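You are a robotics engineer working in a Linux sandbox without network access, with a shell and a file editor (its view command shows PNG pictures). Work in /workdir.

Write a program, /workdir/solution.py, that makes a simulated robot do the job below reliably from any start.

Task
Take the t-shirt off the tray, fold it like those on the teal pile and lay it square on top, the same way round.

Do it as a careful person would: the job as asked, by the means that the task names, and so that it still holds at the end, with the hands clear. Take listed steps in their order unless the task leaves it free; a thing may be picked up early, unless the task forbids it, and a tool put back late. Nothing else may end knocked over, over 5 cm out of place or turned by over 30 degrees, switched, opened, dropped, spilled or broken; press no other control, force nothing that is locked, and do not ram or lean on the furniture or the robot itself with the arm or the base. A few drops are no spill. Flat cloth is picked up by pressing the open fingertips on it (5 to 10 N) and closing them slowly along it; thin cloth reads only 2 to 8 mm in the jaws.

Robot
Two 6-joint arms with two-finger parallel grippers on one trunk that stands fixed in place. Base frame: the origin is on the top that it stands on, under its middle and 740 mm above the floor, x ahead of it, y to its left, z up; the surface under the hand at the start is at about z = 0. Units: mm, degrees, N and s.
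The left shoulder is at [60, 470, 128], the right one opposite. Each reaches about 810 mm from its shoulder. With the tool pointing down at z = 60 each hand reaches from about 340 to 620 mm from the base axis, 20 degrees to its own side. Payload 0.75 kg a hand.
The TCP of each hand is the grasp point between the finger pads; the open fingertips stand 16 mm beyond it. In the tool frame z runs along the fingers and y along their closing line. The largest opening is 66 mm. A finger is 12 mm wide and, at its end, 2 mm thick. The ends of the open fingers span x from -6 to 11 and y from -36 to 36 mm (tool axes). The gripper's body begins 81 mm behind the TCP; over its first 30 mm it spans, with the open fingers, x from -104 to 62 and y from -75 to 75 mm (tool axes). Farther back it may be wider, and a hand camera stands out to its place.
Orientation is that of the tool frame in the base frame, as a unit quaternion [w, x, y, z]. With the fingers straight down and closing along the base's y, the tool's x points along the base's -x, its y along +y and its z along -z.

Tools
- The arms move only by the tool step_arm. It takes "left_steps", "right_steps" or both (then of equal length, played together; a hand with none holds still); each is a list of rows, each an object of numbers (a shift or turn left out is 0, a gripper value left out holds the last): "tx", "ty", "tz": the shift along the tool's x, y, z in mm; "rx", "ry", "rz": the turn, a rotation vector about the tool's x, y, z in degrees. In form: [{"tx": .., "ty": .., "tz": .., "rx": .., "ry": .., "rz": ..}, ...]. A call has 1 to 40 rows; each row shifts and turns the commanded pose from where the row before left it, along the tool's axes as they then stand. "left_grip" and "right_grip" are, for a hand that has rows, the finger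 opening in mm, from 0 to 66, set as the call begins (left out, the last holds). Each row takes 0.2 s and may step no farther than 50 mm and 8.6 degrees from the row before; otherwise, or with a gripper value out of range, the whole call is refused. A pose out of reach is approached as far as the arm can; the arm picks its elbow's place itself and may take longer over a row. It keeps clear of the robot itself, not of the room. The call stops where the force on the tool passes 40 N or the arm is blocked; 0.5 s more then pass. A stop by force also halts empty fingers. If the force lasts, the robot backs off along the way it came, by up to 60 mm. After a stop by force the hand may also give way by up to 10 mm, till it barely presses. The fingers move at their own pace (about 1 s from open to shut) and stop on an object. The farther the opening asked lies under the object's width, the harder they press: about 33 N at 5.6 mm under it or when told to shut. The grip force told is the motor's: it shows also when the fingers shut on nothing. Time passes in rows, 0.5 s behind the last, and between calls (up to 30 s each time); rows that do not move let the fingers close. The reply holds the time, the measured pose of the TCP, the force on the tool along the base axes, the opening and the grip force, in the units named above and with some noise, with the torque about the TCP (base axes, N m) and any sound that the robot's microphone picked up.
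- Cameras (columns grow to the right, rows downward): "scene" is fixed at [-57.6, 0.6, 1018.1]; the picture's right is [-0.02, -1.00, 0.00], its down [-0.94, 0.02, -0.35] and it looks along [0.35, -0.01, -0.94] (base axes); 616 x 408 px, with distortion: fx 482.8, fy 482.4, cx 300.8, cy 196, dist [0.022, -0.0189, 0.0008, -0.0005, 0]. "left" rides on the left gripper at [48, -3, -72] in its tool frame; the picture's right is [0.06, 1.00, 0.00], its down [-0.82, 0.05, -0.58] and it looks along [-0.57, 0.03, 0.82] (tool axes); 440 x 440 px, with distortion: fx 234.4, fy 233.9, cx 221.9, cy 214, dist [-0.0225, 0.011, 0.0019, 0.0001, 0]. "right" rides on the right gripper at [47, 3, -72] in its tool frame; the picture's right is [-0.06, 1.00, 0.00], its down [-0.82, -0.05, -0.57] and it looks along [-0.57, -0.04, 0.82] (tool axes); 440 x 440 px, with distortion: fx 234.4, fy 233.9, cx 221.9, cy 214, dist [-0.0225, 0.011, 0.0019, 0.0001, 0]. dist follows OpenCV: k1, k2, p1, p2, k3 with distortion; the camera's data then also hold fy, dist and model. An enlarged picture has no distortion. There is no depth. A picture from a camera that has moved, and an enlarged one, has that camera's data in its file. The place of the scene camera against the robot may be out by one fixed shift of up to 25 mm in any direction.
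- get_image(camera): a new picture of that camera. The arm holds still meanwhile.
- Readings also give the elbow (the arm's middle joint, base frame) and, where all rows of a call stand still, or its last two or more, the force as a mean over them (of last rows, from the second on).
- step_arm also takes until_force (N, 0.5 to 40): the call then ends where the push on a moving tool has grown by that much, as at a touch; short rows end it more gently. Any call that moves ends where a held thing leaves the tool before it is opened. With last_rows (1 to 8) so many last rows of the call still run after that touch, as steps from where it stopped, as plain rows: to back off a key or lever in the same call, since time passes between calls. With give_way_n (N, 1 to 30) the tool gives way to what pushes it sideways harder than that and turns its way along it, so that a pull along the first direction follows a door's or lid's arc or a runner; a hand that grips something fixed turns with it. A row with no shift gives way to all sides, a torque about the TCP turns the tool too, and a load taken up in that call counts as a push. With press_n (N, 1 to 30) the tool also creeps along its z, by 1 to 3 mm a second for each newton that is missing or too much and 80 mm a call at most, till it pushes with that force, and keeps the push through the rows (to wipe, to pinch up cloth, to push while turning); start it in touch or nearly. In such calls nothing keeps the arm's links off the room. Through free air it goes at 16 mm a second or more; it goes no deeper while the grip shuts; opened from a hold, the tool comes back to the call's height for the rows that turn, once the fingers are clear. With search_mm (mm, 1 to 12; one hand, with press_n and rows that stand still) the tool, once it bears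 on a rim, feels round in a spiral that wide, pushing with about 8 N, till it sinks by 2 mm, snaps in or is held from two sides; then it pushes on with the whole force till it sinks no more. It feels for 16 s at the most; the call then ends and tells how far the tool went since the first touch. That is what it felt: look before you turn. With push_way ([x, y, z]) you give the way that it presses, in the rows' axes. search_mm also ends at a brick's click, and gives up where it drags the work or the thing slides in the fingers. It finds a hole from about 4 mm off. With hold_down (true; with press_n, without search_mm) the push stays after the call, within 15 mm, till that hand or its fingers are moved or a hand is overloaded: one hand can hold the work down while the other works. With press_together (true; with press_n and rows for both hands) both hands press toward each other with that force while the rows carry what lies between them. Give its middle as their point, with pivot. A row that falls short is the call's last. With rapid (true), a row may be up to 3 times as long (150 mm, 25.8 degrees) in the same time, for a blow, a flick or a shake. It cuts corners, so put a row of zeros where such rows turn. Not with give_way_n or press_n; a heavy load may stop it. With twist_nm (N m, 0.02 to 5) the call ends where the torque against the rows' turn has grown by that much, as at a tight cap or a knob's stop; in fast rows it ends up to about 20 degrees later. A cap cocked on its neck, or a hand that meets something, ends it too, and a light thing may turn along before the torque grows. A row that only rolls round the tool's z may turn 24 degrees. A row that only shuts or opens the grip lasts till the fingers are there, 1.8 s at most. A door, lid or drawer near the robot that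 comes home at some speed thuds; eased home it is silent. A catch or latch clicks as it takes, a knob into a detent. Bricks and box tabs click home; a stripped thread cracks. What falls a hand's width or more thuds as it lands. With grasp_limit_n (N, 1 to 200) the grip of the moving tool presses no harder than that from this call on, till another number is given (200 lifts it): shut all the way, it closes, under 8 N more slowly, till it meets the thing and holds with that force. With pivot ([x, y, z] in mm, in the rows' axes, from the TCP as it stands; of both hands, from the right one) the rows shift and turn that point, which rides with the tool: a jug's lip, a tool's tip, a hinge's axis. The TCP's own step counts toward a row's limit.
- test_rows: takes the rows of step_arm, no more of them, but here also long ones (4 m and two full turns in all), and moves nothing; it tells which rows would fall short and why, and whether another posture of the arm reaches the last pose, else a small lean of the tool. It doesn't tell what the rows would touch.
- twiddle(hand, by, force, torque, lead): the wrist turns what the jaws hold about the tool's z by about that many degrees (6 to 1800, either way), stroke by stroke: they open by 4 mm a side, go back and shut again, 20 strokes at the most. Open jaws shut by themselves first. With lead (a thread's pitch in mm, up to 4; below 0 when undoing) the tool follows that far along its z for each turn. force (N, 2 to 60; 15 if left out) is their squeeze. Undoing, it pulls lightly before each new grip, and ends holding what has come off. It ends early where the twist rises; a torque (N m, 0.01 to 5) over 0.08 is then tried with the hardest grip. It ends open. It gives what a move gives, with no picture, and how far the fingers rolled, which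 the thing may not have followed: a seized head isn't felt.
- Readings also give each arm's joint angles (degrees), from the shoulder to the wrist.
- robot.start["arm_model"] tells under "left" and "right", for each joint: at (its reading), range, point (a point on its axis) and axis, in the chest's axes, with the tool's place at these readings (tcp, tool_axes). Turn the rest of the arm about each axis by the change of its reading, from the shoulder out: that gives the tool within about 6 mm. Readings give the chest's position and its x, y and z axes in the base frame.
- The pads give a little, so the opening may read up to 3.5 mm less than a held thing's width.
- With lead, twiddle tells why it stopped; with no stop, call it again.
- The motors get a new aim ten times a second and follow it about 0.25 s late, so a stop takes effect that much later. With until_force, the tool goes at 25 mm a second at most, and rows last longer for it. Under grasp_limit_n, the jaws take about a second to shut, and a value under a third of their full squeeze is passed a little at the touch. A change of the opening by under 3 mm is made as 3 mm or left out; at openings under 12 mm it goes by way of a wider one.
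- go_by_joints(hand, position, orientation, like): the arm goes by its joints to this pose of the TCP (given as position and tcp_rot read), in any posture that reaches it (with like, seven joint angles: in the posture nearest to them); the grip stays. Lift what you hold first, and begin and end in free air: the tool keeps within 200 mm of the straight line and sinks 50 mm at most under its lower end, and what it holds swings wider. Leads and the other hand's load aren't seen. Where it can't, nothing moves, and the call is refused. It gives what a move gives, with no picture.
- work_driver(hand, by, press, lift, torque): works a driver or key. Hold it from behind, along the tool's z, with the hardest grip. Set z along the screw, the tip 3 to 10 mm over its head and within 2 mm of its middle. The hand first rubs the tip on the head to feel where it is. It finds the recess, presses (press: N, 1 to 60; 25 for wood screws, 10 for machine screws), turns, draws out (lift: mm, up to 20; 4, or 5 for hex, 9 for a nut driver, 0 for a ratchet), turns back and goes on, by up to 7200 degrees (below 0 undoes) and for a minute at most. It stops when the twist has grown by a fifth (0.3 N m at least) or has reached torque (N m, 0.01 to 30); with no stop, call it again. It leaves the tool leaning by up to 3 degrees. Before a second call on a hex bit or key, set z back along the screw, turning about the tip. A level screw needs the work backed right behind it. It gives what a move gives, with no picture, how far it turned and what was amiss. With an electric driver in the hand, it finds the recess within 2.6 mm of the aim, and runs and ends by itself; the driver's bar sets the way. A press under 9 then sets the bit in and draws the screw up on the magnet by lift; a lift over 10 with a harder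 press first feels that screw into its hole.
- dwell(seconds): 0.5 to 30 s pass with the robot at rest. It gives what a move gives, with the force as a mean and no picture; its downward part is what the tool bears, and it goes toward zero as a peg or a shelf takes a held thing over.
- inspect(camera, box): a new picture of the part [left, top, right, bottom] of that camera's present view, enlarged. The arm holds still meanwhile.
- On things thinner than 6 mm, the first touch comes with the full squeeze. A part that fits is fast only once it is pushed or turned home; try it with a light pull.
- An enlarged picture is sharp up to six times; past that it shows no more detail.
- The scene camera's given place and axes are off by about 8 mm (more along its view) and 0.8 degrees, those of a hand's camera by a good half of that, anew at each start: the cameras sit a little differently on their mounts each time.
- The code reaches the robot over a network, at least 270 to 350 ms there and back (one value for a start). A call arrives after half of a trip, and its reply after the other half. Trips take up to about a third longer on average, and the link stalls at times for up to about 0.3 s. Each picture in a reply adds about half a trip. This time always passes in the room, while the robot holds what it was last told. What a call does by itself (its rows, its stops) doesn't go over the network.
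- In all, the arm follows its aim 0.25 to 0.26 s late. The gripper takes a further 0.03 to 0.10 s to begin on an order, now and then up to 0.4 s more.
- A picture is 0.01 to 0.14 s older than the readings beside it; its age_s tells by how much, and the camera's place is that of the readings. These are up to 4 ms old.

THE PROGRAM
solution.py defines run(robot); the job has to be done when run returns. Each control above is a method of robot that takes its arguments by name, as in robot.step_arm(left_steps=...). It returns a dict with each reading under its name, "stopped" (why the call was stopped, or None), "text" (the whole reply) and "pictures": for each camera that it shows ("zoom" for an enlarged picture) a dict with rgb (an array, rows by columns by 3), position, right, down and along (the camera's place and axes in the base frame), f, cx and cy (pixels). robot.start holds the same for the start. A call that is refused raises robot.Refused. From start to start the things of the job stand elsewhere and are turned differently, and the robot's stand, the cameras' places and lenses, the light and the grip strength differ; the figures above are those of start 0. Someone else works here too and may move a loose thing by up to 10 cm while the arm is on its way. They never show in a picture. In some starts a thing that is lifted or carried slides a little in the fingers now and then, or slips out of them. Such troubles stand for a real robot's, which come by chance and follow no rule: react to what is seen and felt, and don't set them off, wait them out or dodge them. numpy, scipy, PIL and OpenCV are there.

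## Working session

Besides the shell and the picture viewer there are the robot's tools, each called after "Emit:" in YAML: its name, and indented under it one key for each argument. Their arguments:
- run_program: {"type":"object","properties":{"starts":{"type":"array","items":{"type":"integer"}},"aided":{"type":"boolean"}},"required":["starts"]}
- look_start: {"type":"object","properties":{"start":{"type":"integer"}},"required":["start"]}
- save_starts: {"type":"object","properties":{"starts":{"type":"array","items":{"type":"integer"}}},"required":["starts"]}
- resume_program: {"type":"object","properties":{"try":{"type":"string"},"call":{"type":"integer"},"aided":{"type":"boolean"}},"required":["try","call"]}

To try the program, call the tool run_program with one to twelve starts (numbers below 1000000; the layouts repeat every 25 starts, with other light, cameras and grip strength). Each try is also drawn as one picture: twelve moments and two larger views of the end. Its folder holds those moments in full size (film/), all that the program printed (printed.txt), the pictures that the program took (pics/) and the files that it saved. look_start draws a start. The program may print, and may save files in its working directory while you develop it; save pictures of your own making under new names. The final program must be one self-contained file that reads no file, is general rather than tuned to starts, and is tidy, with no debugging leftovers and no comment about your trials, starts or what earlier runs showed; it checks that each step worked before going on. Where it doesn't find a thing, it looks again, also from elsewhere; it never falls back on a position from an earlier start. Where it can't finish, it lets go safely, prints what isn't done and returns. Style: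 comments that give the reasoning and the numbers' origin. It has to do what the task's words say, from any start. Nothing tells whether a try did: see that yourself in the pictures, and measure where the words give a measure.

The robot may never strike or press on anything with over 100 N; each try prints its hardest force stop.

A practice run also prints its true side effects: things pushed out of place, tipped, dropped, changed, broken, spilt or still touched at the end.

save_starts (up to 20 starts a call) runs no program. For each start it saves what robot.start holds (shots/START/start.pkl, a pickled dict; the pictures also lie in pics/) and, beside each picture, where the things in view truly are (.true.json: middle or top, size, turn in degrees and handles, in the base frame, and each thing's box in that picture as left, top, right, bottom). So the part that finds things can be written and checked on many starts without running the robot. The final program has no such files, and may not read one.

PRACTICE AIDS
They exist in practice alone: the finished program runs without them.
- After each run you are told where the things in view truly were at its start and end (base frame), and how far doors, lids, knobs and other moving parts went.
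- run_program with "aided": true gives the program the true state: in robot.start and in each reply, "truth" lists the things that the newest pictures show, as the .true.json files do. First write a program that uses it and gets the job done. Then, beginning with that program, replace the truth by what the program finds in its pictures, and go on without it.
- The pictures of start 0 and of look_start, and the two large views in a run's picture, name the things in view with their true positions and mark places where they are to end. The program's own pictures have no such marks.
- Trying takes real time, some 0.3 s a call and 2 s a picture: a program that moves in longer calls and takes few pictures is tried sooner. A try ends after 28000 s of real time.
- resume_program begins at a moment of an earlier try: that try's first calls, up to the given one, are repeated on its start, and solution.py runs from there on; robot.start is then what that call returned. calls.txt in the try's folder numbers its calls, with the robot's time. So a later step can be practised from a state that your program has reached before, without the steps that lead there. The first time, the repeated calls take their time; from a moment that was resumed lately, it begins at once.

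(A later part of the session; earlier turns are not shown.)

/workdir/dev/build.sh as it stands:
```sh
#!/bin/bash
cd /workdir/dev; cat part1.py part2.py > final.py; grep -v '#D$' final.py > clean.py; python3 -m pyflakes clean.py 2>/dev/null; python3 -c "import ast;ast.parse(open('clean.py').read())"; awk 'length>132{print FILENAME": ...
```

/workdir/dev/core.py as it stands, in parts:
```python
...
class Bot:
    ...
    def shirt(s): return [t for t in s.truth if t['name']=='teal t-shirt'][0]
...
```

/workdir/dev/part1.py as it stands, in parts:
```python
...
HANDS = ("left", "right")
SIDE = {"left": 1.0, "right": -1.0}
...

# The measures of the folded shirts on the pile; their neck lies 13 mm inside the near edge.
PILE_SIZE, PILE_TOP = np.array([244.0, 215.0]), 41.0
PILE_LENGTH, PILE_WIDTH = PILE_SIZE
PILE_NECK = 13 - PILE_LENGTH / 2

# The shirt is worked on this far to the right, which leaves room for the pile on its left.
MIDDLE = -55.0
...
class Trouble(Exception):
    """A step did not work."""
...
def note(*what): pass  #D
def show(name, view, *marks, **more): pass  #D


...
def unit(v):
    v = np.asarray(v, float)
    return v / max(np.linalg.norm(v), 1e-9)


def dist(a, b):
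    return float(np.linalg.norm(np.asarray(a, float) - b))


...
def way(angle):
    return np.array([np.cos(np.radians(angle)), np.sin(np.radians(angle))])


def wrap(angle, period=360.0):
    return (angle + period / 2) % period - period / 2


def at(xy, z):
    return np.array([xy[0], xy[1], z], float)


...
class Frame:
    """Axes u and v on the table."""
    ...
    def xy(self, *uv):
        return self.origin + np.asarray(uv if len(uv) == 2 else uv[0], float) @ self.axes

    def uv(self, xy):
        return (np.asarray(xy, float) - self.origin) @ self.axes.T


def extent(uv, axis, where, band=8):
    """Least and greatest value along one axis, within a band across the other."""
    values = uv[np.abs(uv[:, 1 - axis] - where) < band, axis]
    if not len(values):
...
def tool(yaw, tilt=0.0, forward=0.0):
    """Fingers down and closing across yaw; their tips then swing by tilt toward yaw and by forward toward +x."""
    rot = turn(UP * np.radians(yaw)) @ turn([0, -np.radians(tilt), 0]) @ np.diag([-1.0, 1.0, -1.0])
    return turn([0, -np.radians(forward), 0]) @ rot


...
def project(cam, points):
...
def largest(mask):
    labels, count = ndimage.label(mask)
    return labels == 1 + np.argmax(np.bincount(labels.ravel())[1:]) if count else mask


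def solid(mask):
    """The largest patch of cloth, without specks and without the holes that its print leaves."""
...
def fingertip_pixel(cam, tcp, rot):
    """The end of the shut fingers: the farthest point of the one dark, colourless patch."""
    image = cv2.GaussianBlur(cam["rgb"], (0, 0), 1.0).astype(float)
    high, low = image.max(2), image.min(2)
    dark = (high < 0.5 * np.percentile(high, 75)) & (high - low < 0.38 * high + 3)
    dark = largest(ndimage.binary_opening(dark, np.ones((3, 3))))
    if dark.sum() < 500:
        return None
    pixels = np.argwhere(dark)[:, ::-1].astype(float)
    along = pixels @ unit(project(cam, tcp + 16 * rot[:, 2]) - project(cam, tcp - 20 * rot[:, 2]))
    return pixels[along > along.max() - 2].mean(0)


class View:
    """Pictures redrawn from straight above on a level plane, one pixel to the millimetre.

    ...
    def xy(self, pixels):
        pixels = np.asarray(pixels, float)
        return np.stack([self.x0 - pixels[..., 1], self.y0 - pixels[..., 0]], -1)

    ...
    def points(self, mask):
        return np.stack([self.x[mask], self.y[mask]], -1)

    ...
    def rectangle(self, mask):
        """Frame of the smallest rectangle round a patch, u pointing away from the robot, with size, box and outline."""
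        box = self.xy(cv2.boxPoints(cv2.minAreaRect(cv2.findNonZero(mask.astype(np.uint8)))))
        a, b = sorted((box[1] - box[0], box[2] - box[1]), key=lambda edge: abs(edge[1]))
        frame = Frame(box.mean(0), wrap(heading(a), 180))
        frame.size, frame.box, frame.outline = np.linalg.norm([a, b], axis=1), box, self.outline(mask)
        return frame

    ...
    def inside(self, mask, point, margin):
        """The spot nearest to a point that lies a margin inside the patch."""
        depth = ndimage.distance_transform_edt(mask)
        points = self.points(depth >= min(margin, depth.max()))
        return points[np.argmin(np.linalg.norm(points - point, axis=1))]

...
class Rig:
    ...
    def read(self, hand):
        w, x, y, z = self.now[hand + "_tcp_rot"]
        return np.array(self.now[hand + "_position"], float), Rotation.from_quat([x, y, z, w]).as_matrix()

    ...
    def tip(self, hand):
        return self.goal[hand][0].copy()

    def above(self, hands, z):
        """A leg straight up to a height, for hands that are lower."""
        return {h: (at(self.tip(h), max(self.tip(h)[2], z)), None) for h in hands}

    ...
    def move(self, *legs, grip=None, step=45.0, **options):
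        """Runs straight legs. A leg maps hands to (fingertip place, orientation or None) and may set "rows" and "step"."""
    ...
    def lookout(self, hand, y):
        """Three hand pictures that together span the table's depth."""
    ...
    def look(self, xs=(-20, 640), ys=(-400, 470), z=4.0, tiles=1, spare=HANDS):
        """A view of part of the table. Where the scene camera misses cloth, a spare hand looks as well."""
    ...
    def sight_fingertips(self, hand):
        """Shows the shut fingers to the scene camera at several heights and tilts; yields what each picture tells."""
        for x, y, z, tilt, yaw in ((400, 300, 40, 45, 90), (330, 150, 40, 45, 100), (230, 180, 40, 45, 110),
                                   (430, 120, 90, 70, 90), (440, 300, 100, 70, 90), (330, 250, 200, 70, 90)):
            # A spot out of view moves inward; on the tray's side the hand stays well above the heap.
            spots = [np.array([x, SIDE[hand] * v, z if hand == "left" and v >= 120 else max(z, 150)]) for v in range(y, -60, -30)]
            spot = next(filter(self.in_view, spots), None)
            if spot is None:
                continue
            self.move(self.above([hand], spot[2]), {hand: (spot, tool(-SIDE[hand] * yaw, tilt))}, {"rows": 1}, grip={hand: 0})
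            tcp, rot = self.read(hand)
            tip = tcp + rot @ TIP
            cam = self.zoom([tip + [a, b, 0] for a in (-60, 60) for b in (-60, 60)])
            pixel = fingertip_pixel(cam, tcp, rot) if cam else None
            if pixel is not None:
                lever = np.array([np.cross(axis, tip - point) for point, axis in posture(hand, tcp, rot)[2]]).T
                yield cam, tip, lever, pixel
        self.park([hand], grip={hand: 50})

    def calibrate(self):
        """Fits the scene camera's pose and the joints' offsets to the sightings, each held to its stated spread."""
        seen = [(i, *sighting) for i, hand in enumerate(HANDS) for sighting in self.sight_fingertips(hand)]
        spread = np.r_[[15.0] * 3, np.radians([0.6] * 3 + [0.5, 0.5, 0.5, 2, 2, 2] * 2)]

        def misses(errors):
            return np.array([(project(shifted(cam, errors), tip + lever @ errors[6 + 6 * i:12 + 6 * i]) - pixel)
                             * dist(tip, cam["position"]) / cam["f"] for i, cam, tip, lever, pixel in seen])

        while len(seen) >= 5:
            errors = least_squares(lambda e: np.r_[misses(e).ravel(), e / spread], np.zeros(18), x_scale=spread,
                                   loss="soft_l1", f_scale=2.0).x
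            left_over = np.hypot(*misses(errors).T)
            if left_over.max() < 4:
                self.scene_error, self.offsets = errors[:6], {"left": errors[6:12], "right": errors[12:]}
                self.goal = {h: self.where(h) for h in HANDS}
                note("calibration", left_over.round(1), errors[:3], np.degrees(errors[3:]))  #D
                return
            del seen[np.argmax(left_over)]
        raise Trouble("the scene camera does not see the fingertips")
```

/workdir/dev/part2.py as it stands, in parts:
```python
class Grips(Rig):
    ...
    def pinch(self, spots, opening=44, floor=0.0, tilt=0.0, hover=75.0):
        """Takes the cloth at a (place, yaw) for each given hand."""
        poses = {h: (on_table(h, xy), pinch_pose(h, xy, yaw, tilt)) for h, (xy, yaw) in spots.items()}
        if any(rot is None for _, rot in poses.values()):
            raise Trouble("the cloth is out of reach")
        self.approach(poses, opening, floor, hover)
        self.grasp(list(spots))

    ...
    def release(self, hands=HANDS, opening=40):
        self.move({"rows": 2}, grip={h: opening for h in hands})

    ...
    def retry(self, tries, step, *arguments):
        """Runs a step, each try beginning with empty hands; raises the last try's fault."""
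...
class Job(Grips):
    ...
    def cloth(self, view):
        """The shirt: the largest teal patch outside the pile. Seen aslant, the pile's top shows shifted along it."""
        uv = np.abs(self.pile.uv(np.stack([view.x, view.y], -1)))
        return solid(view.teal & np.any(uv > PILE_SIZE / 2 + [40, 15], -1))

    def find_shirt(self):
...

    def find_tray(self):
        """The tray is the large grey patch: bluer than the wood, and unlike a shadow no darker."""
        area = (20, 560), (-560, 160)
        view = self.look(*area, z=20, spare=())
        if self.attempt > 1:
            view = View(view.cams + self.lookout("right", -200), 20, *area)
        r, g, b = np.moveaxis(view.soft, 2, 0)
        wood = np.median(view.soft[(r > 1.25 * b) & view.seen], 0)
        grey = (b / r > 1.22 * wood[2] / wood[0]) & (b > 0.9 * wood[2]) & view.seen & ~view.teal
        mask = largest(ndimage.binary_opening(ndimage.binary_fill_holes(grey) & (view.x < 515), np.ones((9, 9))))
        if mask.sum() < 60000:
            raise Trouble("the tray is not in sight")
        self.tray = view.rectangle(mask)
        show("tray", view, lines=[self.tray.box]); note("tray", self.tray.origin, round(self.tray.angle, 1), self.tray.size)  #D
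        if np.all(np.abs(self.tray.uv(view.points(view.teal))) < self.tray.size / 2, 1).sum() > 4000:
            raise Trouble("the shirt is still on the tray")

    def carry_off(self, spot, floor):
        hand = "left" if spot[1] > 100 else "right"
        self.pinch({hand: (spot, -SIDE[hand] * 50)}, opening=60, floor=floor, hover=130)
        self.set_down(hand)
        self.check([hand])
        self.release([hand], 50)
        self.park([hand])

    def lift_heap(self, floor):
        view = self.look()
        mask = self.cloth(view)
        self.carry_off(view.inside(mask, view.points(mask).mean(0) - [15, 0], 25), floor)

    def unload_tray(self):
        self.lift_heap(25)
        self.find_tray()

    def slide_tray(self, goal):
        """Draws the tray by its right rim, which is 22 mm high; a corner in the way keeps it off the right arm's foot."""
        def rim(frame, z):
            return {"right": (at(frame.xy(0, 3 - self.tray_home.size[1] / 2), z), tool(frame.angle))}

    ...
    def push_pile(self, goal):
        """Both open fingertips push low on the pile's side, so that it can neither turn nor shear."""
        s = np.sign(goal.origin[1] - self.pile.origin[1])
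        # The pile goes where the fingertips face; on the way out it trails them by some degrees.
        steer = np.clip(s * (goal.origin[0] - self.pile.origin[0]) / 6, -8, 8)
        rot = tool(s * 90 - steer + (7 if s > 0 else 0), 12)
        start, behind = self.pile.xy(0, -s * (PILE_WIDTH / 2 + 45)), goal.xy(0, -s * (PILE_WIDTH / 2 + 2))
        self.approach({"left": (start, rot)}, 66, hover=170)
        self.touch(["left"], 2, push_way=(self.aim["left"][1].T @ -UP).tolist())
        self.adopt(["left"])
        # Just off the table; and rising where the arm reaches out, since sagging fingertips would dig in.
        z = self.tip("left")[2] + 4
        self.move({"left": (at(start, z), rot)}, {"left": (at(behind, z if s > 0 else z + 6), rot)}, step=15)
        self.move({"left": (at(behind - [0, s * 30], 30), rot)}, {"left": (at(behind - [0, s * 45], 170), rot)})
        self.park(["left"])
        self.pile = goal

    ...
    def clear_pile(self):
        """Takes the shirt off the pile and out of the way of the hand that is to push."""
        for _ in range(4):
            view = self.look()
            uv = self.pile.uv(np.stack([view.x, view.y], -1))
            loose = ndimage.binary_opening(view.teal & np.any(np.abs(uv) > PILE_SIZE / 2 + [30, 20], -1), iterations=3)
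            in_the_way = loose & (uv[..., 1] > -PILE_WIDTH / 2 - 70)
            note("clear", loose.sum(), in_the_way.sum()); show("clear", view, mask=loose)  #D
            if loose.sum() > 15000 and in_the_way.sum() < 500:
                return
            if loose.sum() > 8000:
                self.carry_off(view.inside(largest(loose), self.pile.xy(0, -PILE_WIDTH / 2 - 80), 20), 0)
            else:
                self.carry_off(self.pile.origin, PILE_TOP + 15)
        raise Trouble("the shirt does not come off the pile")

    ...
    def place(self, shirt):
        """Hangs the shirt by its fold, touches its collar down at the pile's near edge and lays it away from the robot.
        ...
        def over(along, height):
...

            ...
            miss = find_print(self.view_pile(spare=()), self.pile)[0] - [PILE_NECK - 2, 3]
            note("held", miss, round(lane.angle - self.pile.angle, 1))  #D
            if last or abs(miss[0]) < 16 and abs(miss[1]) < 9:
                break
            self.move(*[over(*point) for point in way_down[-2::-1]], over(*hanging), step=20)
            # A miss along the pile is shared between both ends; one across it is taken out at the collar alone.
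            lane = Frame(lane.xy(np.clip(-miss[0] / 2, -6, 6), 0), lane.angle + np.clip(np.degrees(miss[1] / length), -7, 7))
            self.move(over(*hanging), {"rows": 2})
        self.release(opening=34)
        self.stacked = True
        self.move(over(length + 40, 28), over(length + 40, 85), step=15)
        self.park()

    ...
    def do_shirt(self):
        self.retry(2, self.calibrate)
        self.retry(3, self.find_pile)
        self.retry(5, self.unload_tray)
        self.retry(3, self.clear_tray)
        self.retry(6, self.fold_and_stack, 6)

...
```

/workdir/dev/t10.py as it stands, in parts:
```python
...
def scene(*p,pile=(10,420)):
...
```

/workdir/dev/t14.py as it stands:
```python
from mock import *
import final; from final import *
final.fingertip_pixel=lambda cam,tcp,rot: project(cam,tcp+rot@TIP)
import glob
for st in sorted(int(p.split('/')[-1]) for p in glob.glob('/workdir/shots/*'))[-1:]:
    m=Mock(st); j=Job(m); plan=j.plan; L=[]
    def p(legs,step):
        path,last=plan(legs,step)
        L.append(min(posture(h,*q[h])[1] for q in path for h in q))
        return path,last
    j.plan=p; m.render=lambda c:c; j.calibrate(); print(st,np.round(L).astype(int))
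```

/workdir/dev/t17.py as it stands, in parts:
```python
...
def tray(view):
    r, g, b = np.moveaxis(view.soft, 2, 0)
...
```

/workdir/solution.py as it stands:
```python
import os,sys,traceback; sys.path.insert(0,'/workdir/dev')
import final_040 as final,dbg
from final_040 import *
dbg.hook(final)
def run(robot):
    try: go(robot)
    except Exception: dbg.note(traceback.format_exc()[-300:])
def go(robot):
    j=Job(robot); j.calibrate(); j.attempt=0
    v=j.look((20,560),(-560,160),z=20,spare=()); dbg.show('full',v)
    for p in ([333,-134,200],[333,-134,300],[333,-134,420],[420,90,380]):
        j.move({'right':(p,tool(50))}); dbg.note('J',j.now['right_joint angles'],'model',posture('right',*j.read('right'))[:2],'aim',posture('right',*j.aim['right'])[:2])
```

```bash
cd /workdir/dev; cp part1.py part1_037.py; cp part2.py part2_037.py; python3 - <<'E'
def sub(s,a,b):
    assert s.count(a)==1,(s.count(a),a); return s.replace(a,b)
s=open('part1.py').read()
s=sub(s,'''    along = pixels @ unit(project(cam, tcp + 16 * rot[:, 2]) - project(cam, tcp - 20 * rot[:, 2]))
    return pixels[along > along.max() - 2].mean(0)
''','''    along = pixels @ unit(project(cam, tcp + 16 * rot[:, 2]) - project(cam, tcp - 20 * rot[:, 2]))
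    # The last 12 mm of the fingers show about 9 mm wide; a blunter end is the gripper's body in front of them.
    scale = dist(tcp, cam["position"]) / cam["f"]
    width = np.sum(along > along.max() - 12 / scale) * scale**2 / 12
    return pixels[along > along.max() - 2].mean(0) if 4 < width < 16 else None
''')
s=sub(s,'''                continue
            self.move(self.above([hand], spot[2]), {hand: (spot, tool(-SIDE[hand] * yaw, tilt))}, {"rows": 1}, grip={hand: 0})
''','''                continue
            # The gripper's body hides the tips up to 48 degrees from its axis; a hand that tilts more must stay higher.
            sight = self.scene["position"] - spot
            tilt = np.clip(56 - np.degrees(np.arctan2(sight[:2] @ way(-SIDE[hand] * yaw), sight[2])), tilt, 75)
            spot[2] = max(spot[2], 2 * tilt - 50)
            self.move(self.above([hand], spot[2]), {hand: (spot, tool(-SIDE[hand] * yaw, tilt))}, {"rows": 1}, grip={hand: 0})
''')
s=sub(s,"if left_over.max() < 4:","if left_over.max() < 4 and np.degrees(np.abs(errors[6:]).max()) < 9:")
s=sub(s,'''PILE_NECK = 13 - PILE_LENGTH / 2
''','''PILE_NECK = 13 - PILE_LENGTH / 2
TRAY_SIZE = np.array([334.0, 264.0])
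''')
s=sub(s,"# The measures of the folded shirts on the pile; their neck lies 13 mm inside the near edge.","# The measures of the folded shirts on the pile, whose neck lies 13 mm inside the near edge, and of the tray's rim.")
s=sub(s,'''        return (np.asarray(xy, float) - self.origin) @ self.axes.T
''','''        return (np.asarray(xy, float) - self.origin) @ self.axes.T

    def outside(self, view, size):
        """For each pixel, how far it lies outside a rectangle round the origin; negative within."""
        return np.max(np.abs(self.uv(np.stack([view.x, view.y], -1))) - size / 2, -1)
''')
open('part1.py','w').write(s)

s=open('part2.py').read()
s=sub(s,'''        uv = np.abs(self.pile.uv(np.stack([view.x, view.y], -1)))
        return solid(view.teal & np.any(uv > PILE_SIZE / 2 + [40, 15], -1))
''','''        return solid(view.teal & (self.pile.outside(view, PILE_SIZE + [80, 30]) > 0))
''')
a=s.index('    def find_tray(self):'); b=s.index('    def carry_off(')
s=s[:a]+'''    def find_tray(self):
        """The tray is the large grey patch: bluer than the wood, and unlike a shadow no darker. Returns the view."""
        area = (20, 515), (-540, 160)
        view = self.look(*area, z=20, spare=())
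        if self.attempt > 1:
            view = View(view.cams + self.lookout("right", (-380, -200)[self.attempt % 2]), 20, *area)
        r, g, b = np.moveaxis(view.soft, 2, 0)
        wood = np.median(view.soft[(r > 1.25 * b) & view.seen], 0)
        grey = (b / r > 1.22 * wood[2] / wood[0]) & (b > 0.9 * wood[2]) & view.seen & ~view.teal
        mask = largest(ndimage.binary_opening(ndimage.binary_fill_holes(grey), np.ones((9, 9))))
        found = view.rectangle(mask) if mask.sum() > 20000 else None
        show("tray", view, lines=[found.box] if found else []); note("tray", found and (found.origin, round(found.angle, 1), found.size))  #D
        # At the table's right end part of the tray is out of view, and its left rim tells its place.
        cut = found and found.box[:, 1].min() < -500 and 150 < found.size[1] < TRAY_SIZE[1]
        if cut and abs(found.size[0] - TRAY_SIZE[0]) < 25:
            self.tray = Frame(found.xy(0, (found.size[1] - TRAY_SIZE[1]) / 2), found.angle)
        elif found and np.abs(np.sort(found.size) - np.sort(TRAY_SIZE)).max() < 25:
            self.tray = Frame(found.origin, wrap(found.angle + 90 * np.argmax(found.size), 180))
        else:
            raise Trouble("the tray is not in full view")
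        return view

'''+s[b:]
s=sub(s,'''    def lift_heap(self, floor):
        view = self.look()
        mask = self.cloth(view)
        self.carry_off(view.inside(mask, view.points(mask).mean(0) - [15, 0], 25), floor)

    def unload_tray(self):
        self.lift_heap(25)
        self.find_tray()
''','''    def lift_heap(self, floor):
        """Takes the shirt near its middle, but not over the tray's rim, which would come along in the pinch."""
        view = self.look()
        mask = self.cloth(view)
        clear = mask & (np.abs(self.tray.outside(view, TRAY_SIZE)) > 20)
        self.carry_off(view.inside(clear, view.points(mask).mean(0) - [15, 0], 25), floor)

    def unload_tray(self):
        self.lift_heap(25)
        view = self.find_tray()
        if np.sum(view.teal & (self.tray.outside(view, TRAY_SIZE) < 0)) > 8000:
            raise Trouble("the shirt is still on the tray")
''')
s=sub(s,"3 - self.tray_home.size[1] / 2","3 - TRAY_SIZE[1] / 2")
s=sub(s,'''        # Just off the table; and rising where the arm reaches out, since sagging fingertips would dig in.
        z = self.tip("left")[2] + 4
        self.move({"left": (at(start, z), rot)}, {"left": (at(behind, z if s > 0 else z + 6), rot)}, step=15)
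''','''        # The fingertips skim the table: any higher, they would ride up onto the lowest shirt.
        z = self.tip("left")[2] + 2
        self.move({"left": (at(start, z), rot)}, {"left": (at(behind, z), rot)}, step=15)
''')
s=sub(s,'''            uv = self.pile.uv(np.stack([view.x, view.y], -1))
            loose = ndimage.binary_opening(view.teal & np.any(np.abs(uv) > PILE_SIZE / 2 + [30, 20], -1), iterations=3)
            in_the_way = loose & (uv[..., 1] > -PILE_WIDTH / 2 - 70)
            note("clear", loose.sum(), in_the_way.sum()); show("clear", view, mask=loose)  #D
            if loose.sum() > 15000 and in_the_way.sum() < 500:
''','''            loose = ndimage.binary_opening(view.teal & (self.pile.outside(view, PILE_SIZE + [60, 40]) > 0), iterations=3)
            in_the_way = self.pile.uv(view.points(loose))[:, 1] > -PILE_WIDTH / 2 - 70
            note("clear", loose.sum(), in_the_way.sum()); show("clear", view, mask=loose)  #D
            if loose.sum() > 15000 and in_the_way.sum() < 500:
''')
s=sub(s,'''        self.release(opening=34)
        self.stacked = True
''','''        # Friction holds a sinking hand above its command, most of all the far-reaching right one. Unless that is
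        # taken out, the fingers settle on the pile as they slide off, and drag it.
        sag = {"left": sag["left"] + 6, "right": sag["right"] + 22}
        self.move(over(length, 25) | {"rows": 2}, grip={h: 34 for h in HANDS})
        self.stacked = True
''')
s=sub(s,'''        self.retry(3, self.find_pile)
        self.retry(5, self.unload_tray)
''','''        self.retry(3, self.find_pile)
        self.retry(4, self.find_tray)
        self.retry(5, self.unload_tray)
''')
open('part2.py','w').write(s)
E
./build.sh; cat t10.py; python3 t10.py 21 2>&1 | tail -20; sed -i 's/\[-1:\]:/[:]:/' t14.py; python3 t14.py | awk '{print}' | head -100
```

```text
1338 clean.py
from mock import *
import os; os.makedirs('/tmp/mock_start21',exist_ok=True); os.chdir('/tmp/mock_start21'); open('log.txt','w')
import final,dbg; from final import *
dbg.hook(final)
final.fingertip_pixel=lambda cam,tcp,rot: project(cam,tcp+rot@TIP)
D='/workdir/runs/024_start21/dbg/'
m=Mock(int(sys.argv[1])); j=Job(m); j.calibrate(); j.attempt=0
def scene(*p,pile=(10,420)):
    m.clear(); m.put(D+'135_pile.pkl',pile); [m.put(x) for x in p]
scene(D+'025_heap.pkl'); j.find_pile(); j.lift_heap(25)
scene(D+'042_state.pkl'); m.tray(265,-170); j.clear_tray()
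def once(done):
    view,mask=j.find_shirt(); fu=view.printed(mask).sum()>500; print(j.spread_out(view,mask,measure_laid(view.points(mask)) if done and not fu else None,fu,done))
scene(D+'042_state.pkl'); once([])
scene('/workdir/runs/025_start21/dbg/082_diag.pkl'); print(j.shake_out(([300,100],0)))
scene('/workdir/runs/024_start7/dbg/080_diag.pkl'); print(j.shake_out(([300,100],0)))
scene(D+'055_diag.pkl'); print(j.shake_out(([300,100],0)))
scene(D+'067_state.pkl'); once([])
scene(D+'078_state.pkl'); once(['hem'])
scene('/workdir/runs/031_start115/dbg/235_state.pkl'); rl=j.release; j.release=lambda *a,**k:(rl(*a,**k),scene(),m.put('/workdir/runs/031_start121/dbg/181_state.pkl',(-70,-130))); once(['hem']); j.release=rl
scene(D+'078_state.pkl')
try: print('flatten', j.flatten(['hem']))
except Trouble as e: print('flatten:',e)
fs,hv=j.fold_sleeve,j.halve
def a(*x):
    fs(*x)
    if x[0]=='right': scene(); m.put(D+'119_side.pkl',(0,30))
def b(*x): hv(*x); scene(); m.put(D+'128_packet.pkl',(0,30))
j.fold_sleeve,j.halve=a,b
j.strict=False; sh=measure_laid((lambda v,m:v.points(m))(*j.find_shirt())); j.fold(sh)
pp=j.push_pile
def c(g): pp(g); scene(pile=(10,int(g.origin[1]-162))); m.put(D+'128_packet.pkl',(0,30)) if g.origin[1]<400 else 0
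j.push_pile=c
j.attempt=0
j.fetch_pile(); vp=j.view_pile; j.view_pile=lambda *a,**k:(m.clear(),m.put(D+'147_placed.pkl',(10,30)),vp(*a,**k))[-1]; j.place(sh); m.clear(); m.put(D+'147_placed.pkl',(10,30)); j.retry(1,lambda:None);
try: j.judge()
except Trouble as e: print(e)
co=j.carry_off; j.carry_off=lambda *a:(co(*a),m.put(D+'025_heap.pkl')); j.clear_pile(); j.retry(1,j.return_pile)
m.tray(265,-170); j.return_tray(); j.withdraw(); print('done',m.calls)
Traceback (most recent call last):
  File "/workdir/dev/t10.py", line 10, in <module>
    scene(D+'025_heap.pkl'); j.find_pile(); j.lift_heap(25)
                                            ~~~~~~~~~~~^^^^
  File "/workdir/dev/final.py", line 856, in lift_heap
    clear = mask & (np.abs(self.tray.outside(view, TRAY_SIZE)) > 20)
                           ^^^^^^^^^^^^^^^^^
AttributeError: 'NoneType' object has no attribute 'outside'
0 [55 48 48 52 61 77 74 70 59 59 61 61 77 74]
1 [60 56 56 59 61 77 74 68 59 59 61 61 77 74]
2 [55 50 49 52 61 77 74 68 59 59 61 61 77 74]
3 [56 48 48 52 61 77 74 69 59 59 61 61 77 74]
4 [55 48 48 52 61 77 74 69 59 59 61 61 77 74]
5 [55 48 48 52 61 77 74 68 59 59 61 61 77 74]
6 [56 54 54 58 61 77 74 69 59 59 61 61 77 74]
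7 [56 48 48 52 61 77 74 67 60 60 61 61 77 74]
8 [55 51 51 57 61 77 74 69 59 59 61 61 77 74]
9 [58 53 53 57 61 77 74 68 59 59 61 61 77 74]
10 [60 55 55 59 61 77 74 69 59 59 61 61 77 74]
11 [58 52 52 57 61 77 74 71 59 59 61 61 77 74]
12 [55 50 49 52 61 77 74 70 59 59 61 61 77 74]
13 [58 49 49 52 61 77 74 69 59 59 61 61 77 74]
14 [55 48 48 52 61 77 74 67 59 59 61 61 77 74]
15 [57 48 48 52 61 77 74 69 60 60 61 61 77 74]
16 [55 48 48 52 61 77 74 68 60 60 61 61 77 74]
17 [55 49 49 53 61 77 74 68 59 59 61 61 77 74]
18 [57 49 49 52 61 77 74 69 59 59 61 61 77 74]
19 [55 48 48 52 61 77 74 71 61 61 61 61 77 74]
20 [57 48 48 52 61 77 74 69 60 60 61 61 77 74]
21 [57 48 48 52 61 77 74 70 60 60 61 61 77 74]
22 [55 50 50 53 61 77 74 70 59 59 61 61 77 74]
23 [57 52 52 57 61 77 74 68 59 59 61 61 77 74]
24 [56 53 53 57 61 77 74 70 59 59 61 61 77 74]
25 [52 52 52 52 58 49 46 69 60 60 61 61 77 74]
26 [57 48 48 52 61 77 74 68 60 60 61 61 77 74]
27 [55 48 48 52 61 77 74 69 59 59 61 61 77 74]
28 [57 49 49 52 61 77 74 69 59 59 61 61 77 74]
29 [57 49 49 52 61 77 74 69 59 59 61 61 77 74]
30 [55 49 49 52 61 77 74 69 59 59 61 61 77 74]
31 [55 48 48 52 61 77 74 70 59 59 61 61 77 74]
32 [55 49 49 52 61 77 74 70 59 59 61 61 77 74]
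33 [55 52 52 57 61 77 74 69 59 59 61 61 77 74]
34 [57 52 52 57 61 77 74 70 59 59 61 61 77 74]
35 [55 50 50 52 61 77 74 68 59 59 61 61 77 74]
36 [57 50 50 52 61 77 74 68 59 59 61 61 77 74]
37 [55 51 51 53 61 77 74 71 59 59 61 61 77 74]
38 [55 51 51 56 61 77 74 69 59 59 61 61 77 74]
39 [57 48 48 52 61 77 74 69 59 59 61 61 77 74]
40 [55 52 52 57 61 77 74 69 59 59 61 61 77 74]
41 [57 49 49 52 61 77 74 69 59 59 61 61 77 74]
42 [57 50 50 53 61 77 74 71 59 59 61 61 77 74]
43 [57 48 48 52 61 77 74 71 61 61 61 61 77 74]
44 [57 48 48 52 61 77 74 66 59 59 61 61 77 74]
45 [55 48 48 52 61 77 74 70 60 60 61 61 77 74]
46 [57 48 48 52 61 77 74 69 60 60 61 61 77 74]
47 [57 48 48 52 61 77 74 70 60 60 61 61 77 74]
48 [57 48 48 52 61 77 74 70 59 59 61 61 77 74]
49 [56 49 49 52 61 77 74 66 59 59 61 61 77 74]
50 [57 48 48 52 61 77 74 69 59 59 61 61 77 74]
51 [59 53 53 57 61 77 74 70 59 59 61 61 77 74]
52 [56 56 56 60 61 77 74 68 59 59 61 61 77 74]
53 [57 51 51 53 61 77 74 68 59 59 61 61 77 74]
54 [55 48 48 52 61 77 74 71 60 60 61 61 77 74]
55 [57 49 49 52 61 77 74 67 59 59 61 61 77 74]
56 [57 48 48 52 61 77 74 69 59 59 61 61 77 74]
57 [57 53 53 58 61 77 74 68 59 59 61 61 77 74]
58 [55 48 48 52 61 77 74 70 59 59 61 61 77 74]
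59 [55 48 48 52 61 77 74 69 60 60 61 61 77 74]
60 [52 48 48 52 61 66 64 70 61 61 61 61 77 74]
61 [57 49 49 52 61 77 74 68 59 59 61 61 77 74]
62 [55 52 52 56 61 77 74 68 59 59 61 61 77 74]
63 [57 49 49 52 61 77 74 68 60 60 61 61 77 74]
64 [55 52 52 57 61 77 74 69 59 59 61 61 77 74]
65 [57 51 51 53 61 77 74 66 59 59 61 61 77 74]
66 [57 48 48 52 61 77 74 71 60 60 61 61 77 74]
67 [55 48 48 52 61 77 74 70 61 61 61 61 77 74]
68 [55 49 49 52 61 77 74 69 59 59 61 61 77 74]
69 [57 50 50 53 61 77 74 67 59 59 61 61 77 74]
70 [57 48 48 52 61 77 74 69 60 60 61 61 77 74]
71 [55 49 49 52 61 77 74 71 59 59 61 61 77 74]
72 [57 48 48 52 61 77 74 67 59 59 61 61 77 74]
73 [55 48 48 52 61 77 74 69 60 60 61 61 77 74]
74 [52 49 50 55 53 53 74 70 61 61 61 61 77 74]
75 [57 48 48 52 61 77 74 67 60 60 61 61 77 74]
76 [55 48 48 52 61 77 74 70 60 60 61 61 77 74]
77 [57 48 48 52 61 77 74 69 60 60 61 61 77 74]
78 [55 48 48 52 61 77 74 68 61 61 61 61 77 74]
79 [57 48 48 52 61 77 74 69 59 59 61 61 77 74]
80 [58 52 52 57 61 77 74 69 59 59 61 61 77 74]
81 [57 48 48 52 61 77 74 68 59 59 61 61 77 74]
82 [52 48 45 47 61 62 59 71 60 60 61 61 77 74]
83 [60 56 56 60 61 77 74 67 59 59 61 61 77 74]
84 [57 51 51 53 61 77 74 68 59 59 61 61 77 74]
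85 [57 50 50 53 61 77 74 70 59 59 61 61 77 74]
86 [57 48 48 52 61 77 74 69 60 60 61 61 77 74]
87 [57 52 52 57 61 77 74 68 59 59 61 61 77 74]
160 [57 48 48 52 61 77 74 56 63 65 61 61 69 69]
```

```bash
cd /workdir/dev; sed -i "s/scene(D+'025_heap.pkl'); j.find_pile(); j.lift_heap(25)/scene(); m.tray(265,-170); j.find_tray(); scene(D+'025_heap.pkl'); j.find_pile(); j.lift_heap(25); scene(); m.tray(365,-490); j.attempt=2; j.find_tray(); print(j.tray.origin,j.tray.angle); j.attempt=0/" t10.py; python3 t10.py 21 2>&1 | tail -20; grep -n '#' clean.py | cut -c1-170
```

```text
[ 357. -490.] 0.0
sleeves
shaken
hem
sleeves
hem
sleeves
sleeves
flatten <final.Frame object at 0x7f3992911fd0>
the shirt is not square on the pile (out by 18 mm, turned by -1 degrees)
done 227
25:# The robot's data sheet and arm model. TIP is the middle of the fingertips in the tool frame.
30:# The shirt's measures when flat: u runs from the shoulders to the hem, v from the middle to one side.
39:# The measures of the folded shirts on the pile, whose neck lies 13 mm inside the near edge, and of the tray's rim.
45:# The shirt is worked on this far to the right, which leaves room for the pile on its left.
48:# Robot time after which a lesser fold is accepted, and after which no more is tried: the job has to end in time.
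56:# Measuring a picture that doesn't show what it should ends in a ValueError (an empty selection).
60:# ---------------------------------------------------------------- geometry
121:# ---------------------------------------------------------------- arms
195:# ---------------------------------------------------------------- pictures
239:    # The last 12 mm of the fingers show about 9 mm wide; a blunter end is the gripper's body in front of them.
372:    # White and teal hold as much blue as green, yellow a third less; the teal shows the camera's colour cast.
386:# ---------------------------------------------------------------- the shirt's shape
494:    # The collar hangs over the table's edge, so u = 0 is reckoned from the sloping shoulder seams.
513:# ---------------------------------------------------------------- moving and looking
523:        # aim: the TCP's commanded pose, as the robot counts it; goal: the true pose of the fingertips that it stands for.
560:        # A wrist that truly bends less than it reads comes to its end sooner.
589:            # A row may step 50 mm and 8.6 degrees at most.
661:            # A spot out of view moves inward; on the tray's side the hand stays well above the heap.
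666:            # The gripper's body hides the tips up to 48 degrees from its axis; a hand that tilts more must stay higher.
704:    attempt = 0        # failed tries of the step that was begun last
705:    unsettled = False  # a step broke off, so the hands may be anywhere and hold anything
706:    pile_out = False   # the pile stands beside the working place
795:# ---------------------------------------------------------------- the job
798:    # Right of the sleeve of a shirt that is spread at MIDDLE, and ahead of the right arm's foot.
802:    stacked = False  # the shirt lies on the pile
803:    strict = True    # a fold that is not neat is made again
813:    # ------------------------------------------------------------ tray
826:        # At the table's right end part of the tray is out of view, and its left rim tells its place.
887:    # ------------------------------------------------------------ spreading the shirt out
888:    # Hung by one corner, the shirt shows the opposite one lowest. Hung by those two, it shows a third. So the hands get
889:    # to both sleeves, which brings out the hem; and hung by the hem's corners it can be drawn flat over the table's edge.
900:            # 560 mm up, little of the shirt's 650 mm diagonal is left on the table; its end stays put on the way down.
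908:            # A short line means that the hand is far from a corner: lay it within reach and begin from its other end.
927:        # Two thirds of a pattern part rarely fit by chance; but a hem corner looks much like a sleeve's end.
934:                # The hand on the collar's side holds the other sleeve only if it is nearly a sleeve span away.
943:        # Else the likeliest sleeve is the sharper of the two far corners.
1013:            # Each hem corner has its hand, or the shirt would come to lie face up.
1035:                # A flat shirt covers about 170 000 mm².
1045:    # ------------------------------------------------------------ folding
1046:    # Places are (u, w) here: w is the distance from the shirt's middle toward the hand that works.
1055:        # The fingers close across the edge, so that it hinges between them instead of twisting.
1061:            # Three quarters as high as a half circle, so that the flap never lifts the body; and higher by the arm's sag.
1077:            # A fold moves half as far as the edge that is drawn.
1080:        # The fingers slide off inward: lifted straight up, the one under the flap would open it again.
1119:        # The round fold of four layers takes up 16 mm of the pile's length.
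1123:            # Taut on the way; spreading again at the touchdown wipes the drooping corners inward.
1151:        # The sloping shoulders and the neck leave about a tenth of the rectangle empty.
1156:    # ------------------------------------------------------------ pile
1168:        # The pile goes where the fingertips face; on the way out it trails them by some degrees.
1175:        # The fingertips skim the table: any higher, they would ride up onto the lowest shirt.
1193:        # The logo lies in the half away from the collar.
1228:    # ------------------------------------------------------------ stacking
1254:        # The fingers hold 24 mm inside the fold. The lane ends under them; it aims right of the collar's place,
1255:        # since the right arm sags more and so swings the hanging shirt to the left.
1264:        # The hands start 25 mm short of the edge and go forward about as far as they sink, so that nothing drags.
1277:            # A miss along the pile is shared between both ends; one across it is taken out at the collar alone.
1280:        # Friction holds a sinking hand above its command, most of all the far-reaching right one. Unless that is
1281:        # taken out, the fingers settle on the pile as they slide off, and drag it.
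1293:        # Per side, how far the outline passes the pile's. The thick fold at the far end shows 3 mm too far out.
1295:        # A crease across the front would bring the lettering nearer to the logo.
```

```bash
cd /workdir; cp dev/final.py dev/final_041.py; sed -e 's/final_037/final_041/' -e 's/>1150/>900/' runs/037_start161/solution.py > solution.py; cat solution.py | head -3
```

```text
import os,sys,traceback; sys.path.insert(0,'/workdir/dev')
import final_041 as final,dbg
dbg.hook(final)
```

Emit:
run_program:
  starts: [160,74,25,82,60,83,163,171,168,1,66,87]
  aided: true

```text
start 160: the program ran to its end; ended at 901 s after 349 calls; force stops 0; side effects: none; picture: runs/041_start160/film.png
truly, at the start (base frame, mm): teal t-shirt middle [298.0, -132.0, 32.0], its own corners (two of the hem, then the upper outer ends) [[408.0, -153.0, 6.0], [282.0, -74.0, 5.0], [289.0, -92.0, 24.0], [354.0, -201.0, 5.0]], the middle of its top edge [226.0, -131.0, 9.0], 21% lying open; folded teal t-shirt middle [321.0, 583.0, 31.0], turned 91.0 degrees; folded teal t-shirt middle [313.0, 578.0, 10.0], turned 89.0 degrees; laundry tray middle [295.0, -133.0, 11.0], turned 106.0 degrees
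truly, at the end (base frame, mm): teal t-shirt middle [323.0, 580.0, 55.0], its own corners (two of the hem, then the upper outer ends) [[240.0, 498.0, 46.0], [208.0, 631.0, 46.0], [247.0, 607.0, 60.0], [273.0, 563.0, 48.0]], the middle of its top edge [195.0, 579.0, 45.0], 28% lying open; folded teal t-shirt middle [311.0, 579.0, 31.0], turned 94.0 degrees; folded teal t-shirt middle [301.0, 571.0, 10.0], turned 92.0 degrees; laundry tray middle [368.0, -490.0, 11.0], turned 89.0 degrees

start 74: the program ran to its end; ended at 901 s after 385 calls; force stops 0; side effects: club shirt is still touched; picture: runs/041_start74/film.png
truly, at the start (base frame, mm): teal t-shirt middle [275.0, -197.0, 32.0], its own corners (two of the hem, then the upper outer ends) [[371.0, -257.0, 6.0], [283.0, -137.0, 5.0], [282.0, -156.0, 24.0], [303.0, -282.0, 5.0]], the middle of its top edge [210.0, -170.0, 9.0], 21% lying open; folded teal t-shirt middle [321.0, 583.0, 31.0], turned 91.0 degrees; folded teal t-shirt middle [313.0, 578.0, 10.0], turned 89.0 degrees; laundry tray middle [273.0, -197.0, 11.0], turned 85.0 degrees
truly, at the end (base frame, mm): teal t-shirt middle [229.0, -1.0, 12.0], its own corners (two of the hem, then the upper outer ends) [[302.0, 35.0, 7.0], [139.0, 238.0, 30.0], [419.0, 125.0, 1.0], [151.0, -218.0, 29.0]], the middle of its top edge [365.0, -134.0, 2.0], 63% lying open; lint roller middle [-178.0, -320.0, 26.0], turned 93.0 degrees; laundry tray middle [351.0, -488.0, 11.0], turned 94.0 degrees; folded teal t-shirt middle [302.0, 562.0, 10.0], turned 91.0 degrees; folded teal t-shirt middle [310.0, 566.0, 31.0], turned 91.0 degrees
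435 s, halve: an arm fell short of its way
559 s, fetch pile: the print does not show
574 s, fetch pile: the pile does not stand free and in full view
666 s, fold and stack: the print does not show

start 25: the program ran to its end; ended at 900 s after 381 calls; force stops 0; side effects: none; picture: runs/041_start25/film.png
truly, at the start (base frame, mm): teal t-shirt middle [270.0, -184.0, 32.0], its own corners (two of the hem, then the upper outer ends) [[349.0, -265.0, 6.0], [291.0, -127.0, 5.0], [286.0, -146.0, 24.0], [277.0, -273.0, 5.0]], the middle of its top edge [213.0, -143.0, 9.0], 21% lying open; folded teal t-shirt middle [321.0, 583.0, 31.0], turned 91.0 degrees; folded teal t-shirt middle [313.0, 578.0, 10.0], turned 89.0 degrees; laundry tray middle [268.0, -184.0, 11.0], turned 71.0 degrees
truly, at the end (base frame, mm): teal t-shirt middle [418.0, -50.0, 12.0], its own corners (two of the hem, then the upper outer ends) [[539.0, -70.0, -12.0], [522.0, -19.0, 3.0], [470.0, -34.0, 8.0], [465.0, -86.0, 10.0]], the middle of its top edge [528.0, -41.0, -4.0], 27% lying open; laundry tray middle [350.0, -486.0, 11.0], turned 88.0 degrees; folded teal t-shirt middle [321.0, 583.0, 31.0], turned 91.0 degrees; folded teal t-shirt middle [313.0, 578.0, 10.0], turned 89.0 degrees
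280 s, spread out: there is nothing in the fingers
319 s, spread out: there is nothing in the fingers
813 s, fold corner: there is nothing in the fingers
828 s, fold corner: there is nothing in the fingers

start 82: the program ran to its end; ended at 593 s after 263 calls; force stops 1, the hardest at 40 N; side effects: none; picture: runs/041_start82/film.png
truly, at the start (base frame, mm): teal t-shirt middle [265.0, -204.0, 32.0], its own corners (two of the hem, then the upper outer ends) [[339.0, -289.0, 6.0], [290.0, -148.0, 5.0], [284.0, -167.0, 24.0], [266.0, -293.0, 5.0]], the middle of its top edge [211.0, -158.0, 9.0], 21% lying open; folded teal t-shirt middle [321.0, 583.0, 31.0], turned 91.0 degrees; folded teal t-shirt middle [313.0, 578.0, 10.0], turned 89.0 degrees; laundry tray middle [263.0, -203.0, 11.0], turned 67.0 degrees
truly, at the end (base frame, mm): teal t-shirt middle [340.0, 571.0, 57.0], its own corners (two of the hem, then the upper outer ends) [[243.0, 500.0, 43.0], [272.0, 616.0, 62.0], [274.0, 578.0, 53.0], [281.0, 564.0, 55.0]], the middle of its top edge [216.0, 578.0, 43.0], 28% lying open; laundry tray middle [255.0, -210.0, 11.0], turned 67.0 degrees; folded teal t-shirt middle [325.0, 570.0, 31.0], turned 88.0 degrees; folded teal t-shirt middle [317.0, 567.0, 10.0], turned 88.0 degrees
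441 s, fetch pile: stopped in row 31 (left hand): the force on the tool passed its limit at 40 N (the readings are from after the stop); the commanded pose is now the measured one

start 60: the program ran to its end; ended at 474 s after 184 calls; force stops 0; side effects: none; picture: runs/041_start60/film.png
truly, at the start (base frame, mm): teal t-shirt middle [298.0, -133.0, 32.0], its own corners (two of the hem, then the upper outer ends) [[408.0, -153.0, 6.0], [282.0, -74.0, 5.0], [289.0, -92.0, 24.0], [354.0, -201.0, 5.0]], the middle of its top edge [226.0, -131.0, 9.0], 21% lying open; folded teal t-shirt middle [321.0, 583.0, 31.0], turned 91.0 degrees; folded teal t-shirt middle [313.0, 578.0, 10.0], turned 89.0 degrees; laundry tray middle [295.0, -134.0, 11.0], turned 106.0 degrees
truly, at the end (base frame, mm): teal t-shirt middle [328.0, 582.0, 56.0], its own corners (two of the hem, then the upper outer ends) [[233.0, 531.0, 51.0], [247.0, 616.0, 48.0], [250.0, 627.0, 54.0], [262.0, 542.0, 52.0]], the middle of its top edge [192.0, 577.0, 39.0], 28% lying open; laundry tray middle [299.0, -134.0, 11.0], turned 102.0 degrees; folded teal t-shirt middle [314.0, 576.0, 31.0], turned 93.0 degrees; folded teal t-shirt middle [301.0, 570.0, 10.0], turned 92.0 degrees

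start 83: the program ran to its end; ended at 901 s after 339 calls; force stops 0; side effects: club pile was pushed out of place; picture: runs/041_start83/film.png
truly, at the start (base frame, mm): teal t-shirt middle [284.0, -136.0, 32.0], its own corners (two of the hem, then the upper outer ends) [[394.0, -162.0, 6.0], [272.0, -76.0, 5.0], [277.0, -95.0, 24.0], [337.0, -207.0, 5.0]], the middle of its top edge [213.0, -131.0, 9.0], 21% lying open; folded teal t-shirt middle [321.0, 583.0, 31.0], turned 91.0 degrees; folded teal t-shirt middle [313.0, 578.0, 10.0], turned 89.0 degrees; laundry tray middle [282.0, -136.0, 11.0], turned 103.0 degrees
truly, at the end (base frame, mm): teal t-shirt middle [418.0, -63.0, 13.0], its own corners (two of the hem, then the upper outer ends) [[528.0, -60.0, -2.0], [506.0, -56.0, 8.0], [446.0, -66.0, 15.0], [463.0, -106.0, 12.0]], the middle of its top edge [528.0, -56.0, -6.0], 26% lying open; laundry tray middle [362.0, -487.0, 11.0], turned 91.0 degrees; folded teal t-shirt middle [315.0, 174.0, 31.0], turned 93.0 degrees; folded teal t-shirt middle [305.0, 174.0, 10.0], turned 93.0 degrees
413 s, fold and stack: the shirt is not square on the pile (out by 18 mm, turned by -0 degrees)

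start 163: the program ran to its end; ended at 472 s after 186 calls; force stops 0; side effects: none; picture: runs/041_start163/film.png
truly, at the start (base frame, mm): teal t-shirt middle [297.0, -231.0, 32.0], its own corners (two of the hem, then the upper outer ends) [[406.0, -260.0, 6.0], [286.0, -172.0, 5.0], [291.0, -190.0, 24.0], [348.0, -304.0, 5.0]], the middle of its top edge [226.0, -225.0, 9.0], 21% lying open; folded teal t-shirt middle [321.0, 583.0, 31.0], turned 91.0 degrees; folded teal t-shirt middle [313.0, 578.0, 10.0], turned 89.0 degrees; laundry tray middle [295.0, -232.0, 11.0], turned 102.0 degrees
truly, at the end (base frame, mm): teal t-shirt middle [327.0, 588.0, 55.0], its own corners (two of the hem, then the upper outer ends) [[222.0, 527.0, 63.0], [215.0, 664.0, 52.0], [268.0, 622.0, 61.0], [281.0, 542.0, 51.0]], the middle of its top edge [208.0, 582.0, 44.0], 27% lying open; laundry tray middle [304.0, -237.0, 11.0], turned 98.0 degrees; folded teal t-shirt middle [316.0, 583.0, 31.0], turned 94.0 degrees; folded teal t-shirt middle [309.0, 567.0, 10.0], turned 92.0 degrees

start 171: the program ran to its end; ended at 902 s after 340 calls; force stops 1, the hardest at 40 N; side effects: club pile was pushed out of place; club shirt is still touched; picture: runs/041_start171/film.png
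truly, at the start (base frame, mm): teal t-shirt middle [262.0, -160.0, 32.0], its own corners (two of the hem, then the upper outer ends) [[372.0, -182.0, 6.0], [247.0, -101.0, 5.0], [253.0, -119.0, 24.0], [316.0, -230.0, 5.0]], the middle of its top edge [190.0, -157.0, 9.0], 21% lying open; folded teal t-shirt middle [321.0, 583.0, 31.0], turned 91.0 degrees; folded teal t-shirt middle [313.0, 578.0, 10.0], turned 89.0 degrees; laundry tray middle [259.0, -161.0, 11.0], turned 105.0 degrees
truly, at the end (base frame, mm): teal t-shirt middle [418.0, -56.0, 11.0], its own corners (two of the hem, then the upper outer ends) [[532.0, -93.0, -1.0], [501.0, -47.0, 7.0], [459.0, -3.0, 11.0], [478.0, -109.0, 10.0]], the middle of its top edge [530.0, -50.0, -11.0], 28% lying open; folded teal t-shirt middle [324.0, 200.0, 31.0], turned 96.0 degrees; folded teal t-shirt middle [310.0, 198.0, 10.0], turned 96.0 degrees; laundry tray middle [363.0, -492.0, 11.0], turned 88.0 degrees
369 s, fetch pile: stopped in row 27 (left hand): the force on the tool passed its limit at 40 N (the readings are from after the stop); the commanded pose is now the measured one
470 s, fold and stack: the shirt is not square on the pile (out by 36 mm, turned by -0 degrees)

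start 168: the program ran to its end; ended at 464 s after 183 calls; force stops 0; side effects: none; picture: runs/041_start168/film.png
truly, at the start (base frame, mm): teal t-shirt middle [297.0, -144.0, 32.0], its own corners (two of the hem, then the upper outer ends) [[401.0, -189.0, 6.0], [295.0, -84.0, 5.0], [297.0, -103.0, 24.0], [337.0, -224.0, 5.0]], the middle of its top edge [228.0, -128.0, 9.0], 21% lying open; folded teal t-shirt middle [321.0, 583.0, 31.0], turned 91.0 degrees; folded teal t-shirt middle [313.0, 578.0, 10.0], turned 89.0 degrees; laundry tray middle [295.0, -145.0, 11.0], turned 93.0 degrees
truly, at the end (base frame, mm): teal t-shirt middle [313.0, 596.0, 55.0], its own corners (two of the hem, then the upper outer ends) [[240.0, 495.0, 43.0], [236.0, 623.0, 55.0], [227.0, 607.0, 54.0], [253.0, 567.0, 48.0]], the middle of its top edge [183.0, 571.0, 43.0], 29% lying open; laundry tray middle [295.0, -152.0, 11.0], turned 95.0 degrees; folded teal t-shirt middle [302.0, 593.0, 31.0], turned 99.0 degrees; folded teal t-shirt middle [291.0, 574.0, 10.0], turned 97.0 degrees

start 1: the program ran to its end; ended at 903 s after 345 calls; force stops 0; side effects: none; picture: runs/041_start1/film.png
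truly, at the start (base frame, mm): teal t-shirt middle [311.0, -200.0, 32.0], its own corners (two of the hem, then the upper outer ends) [[416.0, -242.0, 6.0], [308.0, -139.0, 5.0], [311.0, -158.0, 24.0], [353.0, -278.0, 5.0]], the middle of its top edge [242.0, -184.0, 9.0], 21% lying open; folded teal t-shirt middle [321.0, 583.0, 31.0], turned 91.0 degrees; folded teal t-shirt middle [313.0, 578.0, 10.0], turned 89.0 degrees; laundry tray middle [309.0, -200.0, 11.0], turned 95.0 degrees
truly, at the end (base frame, mm): teal t-shirt middle [288.0, -109.0, 19.0], its own corners (two of the hem, then the upper outer ends) [[492.0, -210.0, 3.0], [492.0, -64.0, 2.0], [357.0, -29.0, 12.0], [328.0, -192.0, 1.0]], the middle of its top edge [230.0, -44.0, 6.0], 31% lying open; folded teal t-shirt middle [303.0, 583.0, 31.0], turned 87.0 degrees; folded teal t-shirt middle [294.0, 582.0, 10.0], turned 88.0 degrees; laundry tray middle [373.0, -488.0, 11.0], turned 84.0 degrees
398 s, fold and stack: the shirt is not square on the pile (out by 13 mm, turned by -4 degrees)
513 s, spread out: stopped in row 27 (right hand): the held thing left the tool; the commanded pose is now the measured one
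630 s, fold sleeve: there is nothing in the fingers
852 s, fold and stack: the shirt is not square on the pile (out by 15 mm, turned by 1 degrees)

start 66: the program ran to its end; ended at 903 s after 339 calls; force stops 1, the hardest at 40 N; side effects: none; picture: runs/041_start66/film.png
truly, at the start (base frame, mm): teal t-shirt middle [292.0, -145.0, 32.0], its own corners (two of the hem, then the upper outer ends) [[373.0, -222.0, 6.0], [311.0, -87.0, 5.0], [306.0, -106.0, 24.0], [301.0, -233.0, 5.0]], the middle of its top edge [233.0, -105.0, 9.0], 21% lying open; folded teal t-shirt middle [321.0, 583.0, 31.0], turned 91.0 degrees; folded teal t-shirt middle [313.0, 578.0, 10.0], turned 89.0 degrees
truly, at the end (base frame, mm): teal t-shirt middle [335.0, 579.0, 55.0], its own corners (two of the hem, then the upper outer ends) [[239.0, 486.0, 45.0], [243.0, 622.0, 47.0], [268.0, 631.0, 62.0], [268.0, 542.0, 52.0]], the middle of its top edge [207.0, 586.0, 42.0], 29% lying open; laundry tray middle [358.0, -489.0, 11.0], turned 87.0 degrees; folded teal t-shirt middle [327.0, 575.0, 31.0], turned 89.0 degrees; folded teal t-shirt middle [320.0, 572.0, 10.0], turned 88.0 degrees
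364 s, fetch pile: stopped in row 30 (left hand): the force on the tool passed its limit at 40 N (the readings are from after the stop); the commanded pose is now the measured one
465 s, fold and stack: the shirt is not square on the pile (out by 24 mm, turned by 2 degrees)

start 87: the program ran to its end; ended at 445 s after 177 calls; force stops 0; side effects: none; picture: runs/041_start87/film.png
truly, at the start (base frame, mm): teal t-shirt middle [299.0, -127.0, 32.0], its own corners (two of the hem, then the upper outer ends) [[411.0, -143.0, 6.0], [282.0, -69.0, 5.0], [289.0, -87.0, 24.0], [358.0, -194.0, 5.0]], the middle of its top edge [228.0, -129.0, 9.0], 21% lying open; folded teal t-shirt middle [321.0, 583.0, 31.0], turned 91.0 degrees; folded teal t-shirt middle [313.0, 578.0, 10.0], turned 89.0 degrees; laundry tray middle [297.0, -128.0, 11.0], turned 108.0 degrees
truly, at the end (base frame, mm): teal t-shirt middle [320.0, 588.0, 53.0], its own corners (two of the hem, then the upper outer ends) [[226.0, 512.0, 46.0], [212.0, 644.0, 47.0], [259.0, 646.0, 59.0], [248.0, 549.0, 47.0]], the middle of its top edge [191.0, 596.0, 43.0], 29% lying open; laundry tray middle [299.0, -134.0, 11.0], turned 107.0 degrees; folded teal t-shirt middle [307.0, 584.0, 31.0], turned 90.0 degrees; folded teal t-shirt middle [298.0, 580.0, 10.0], turned 90.0 degrees
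```

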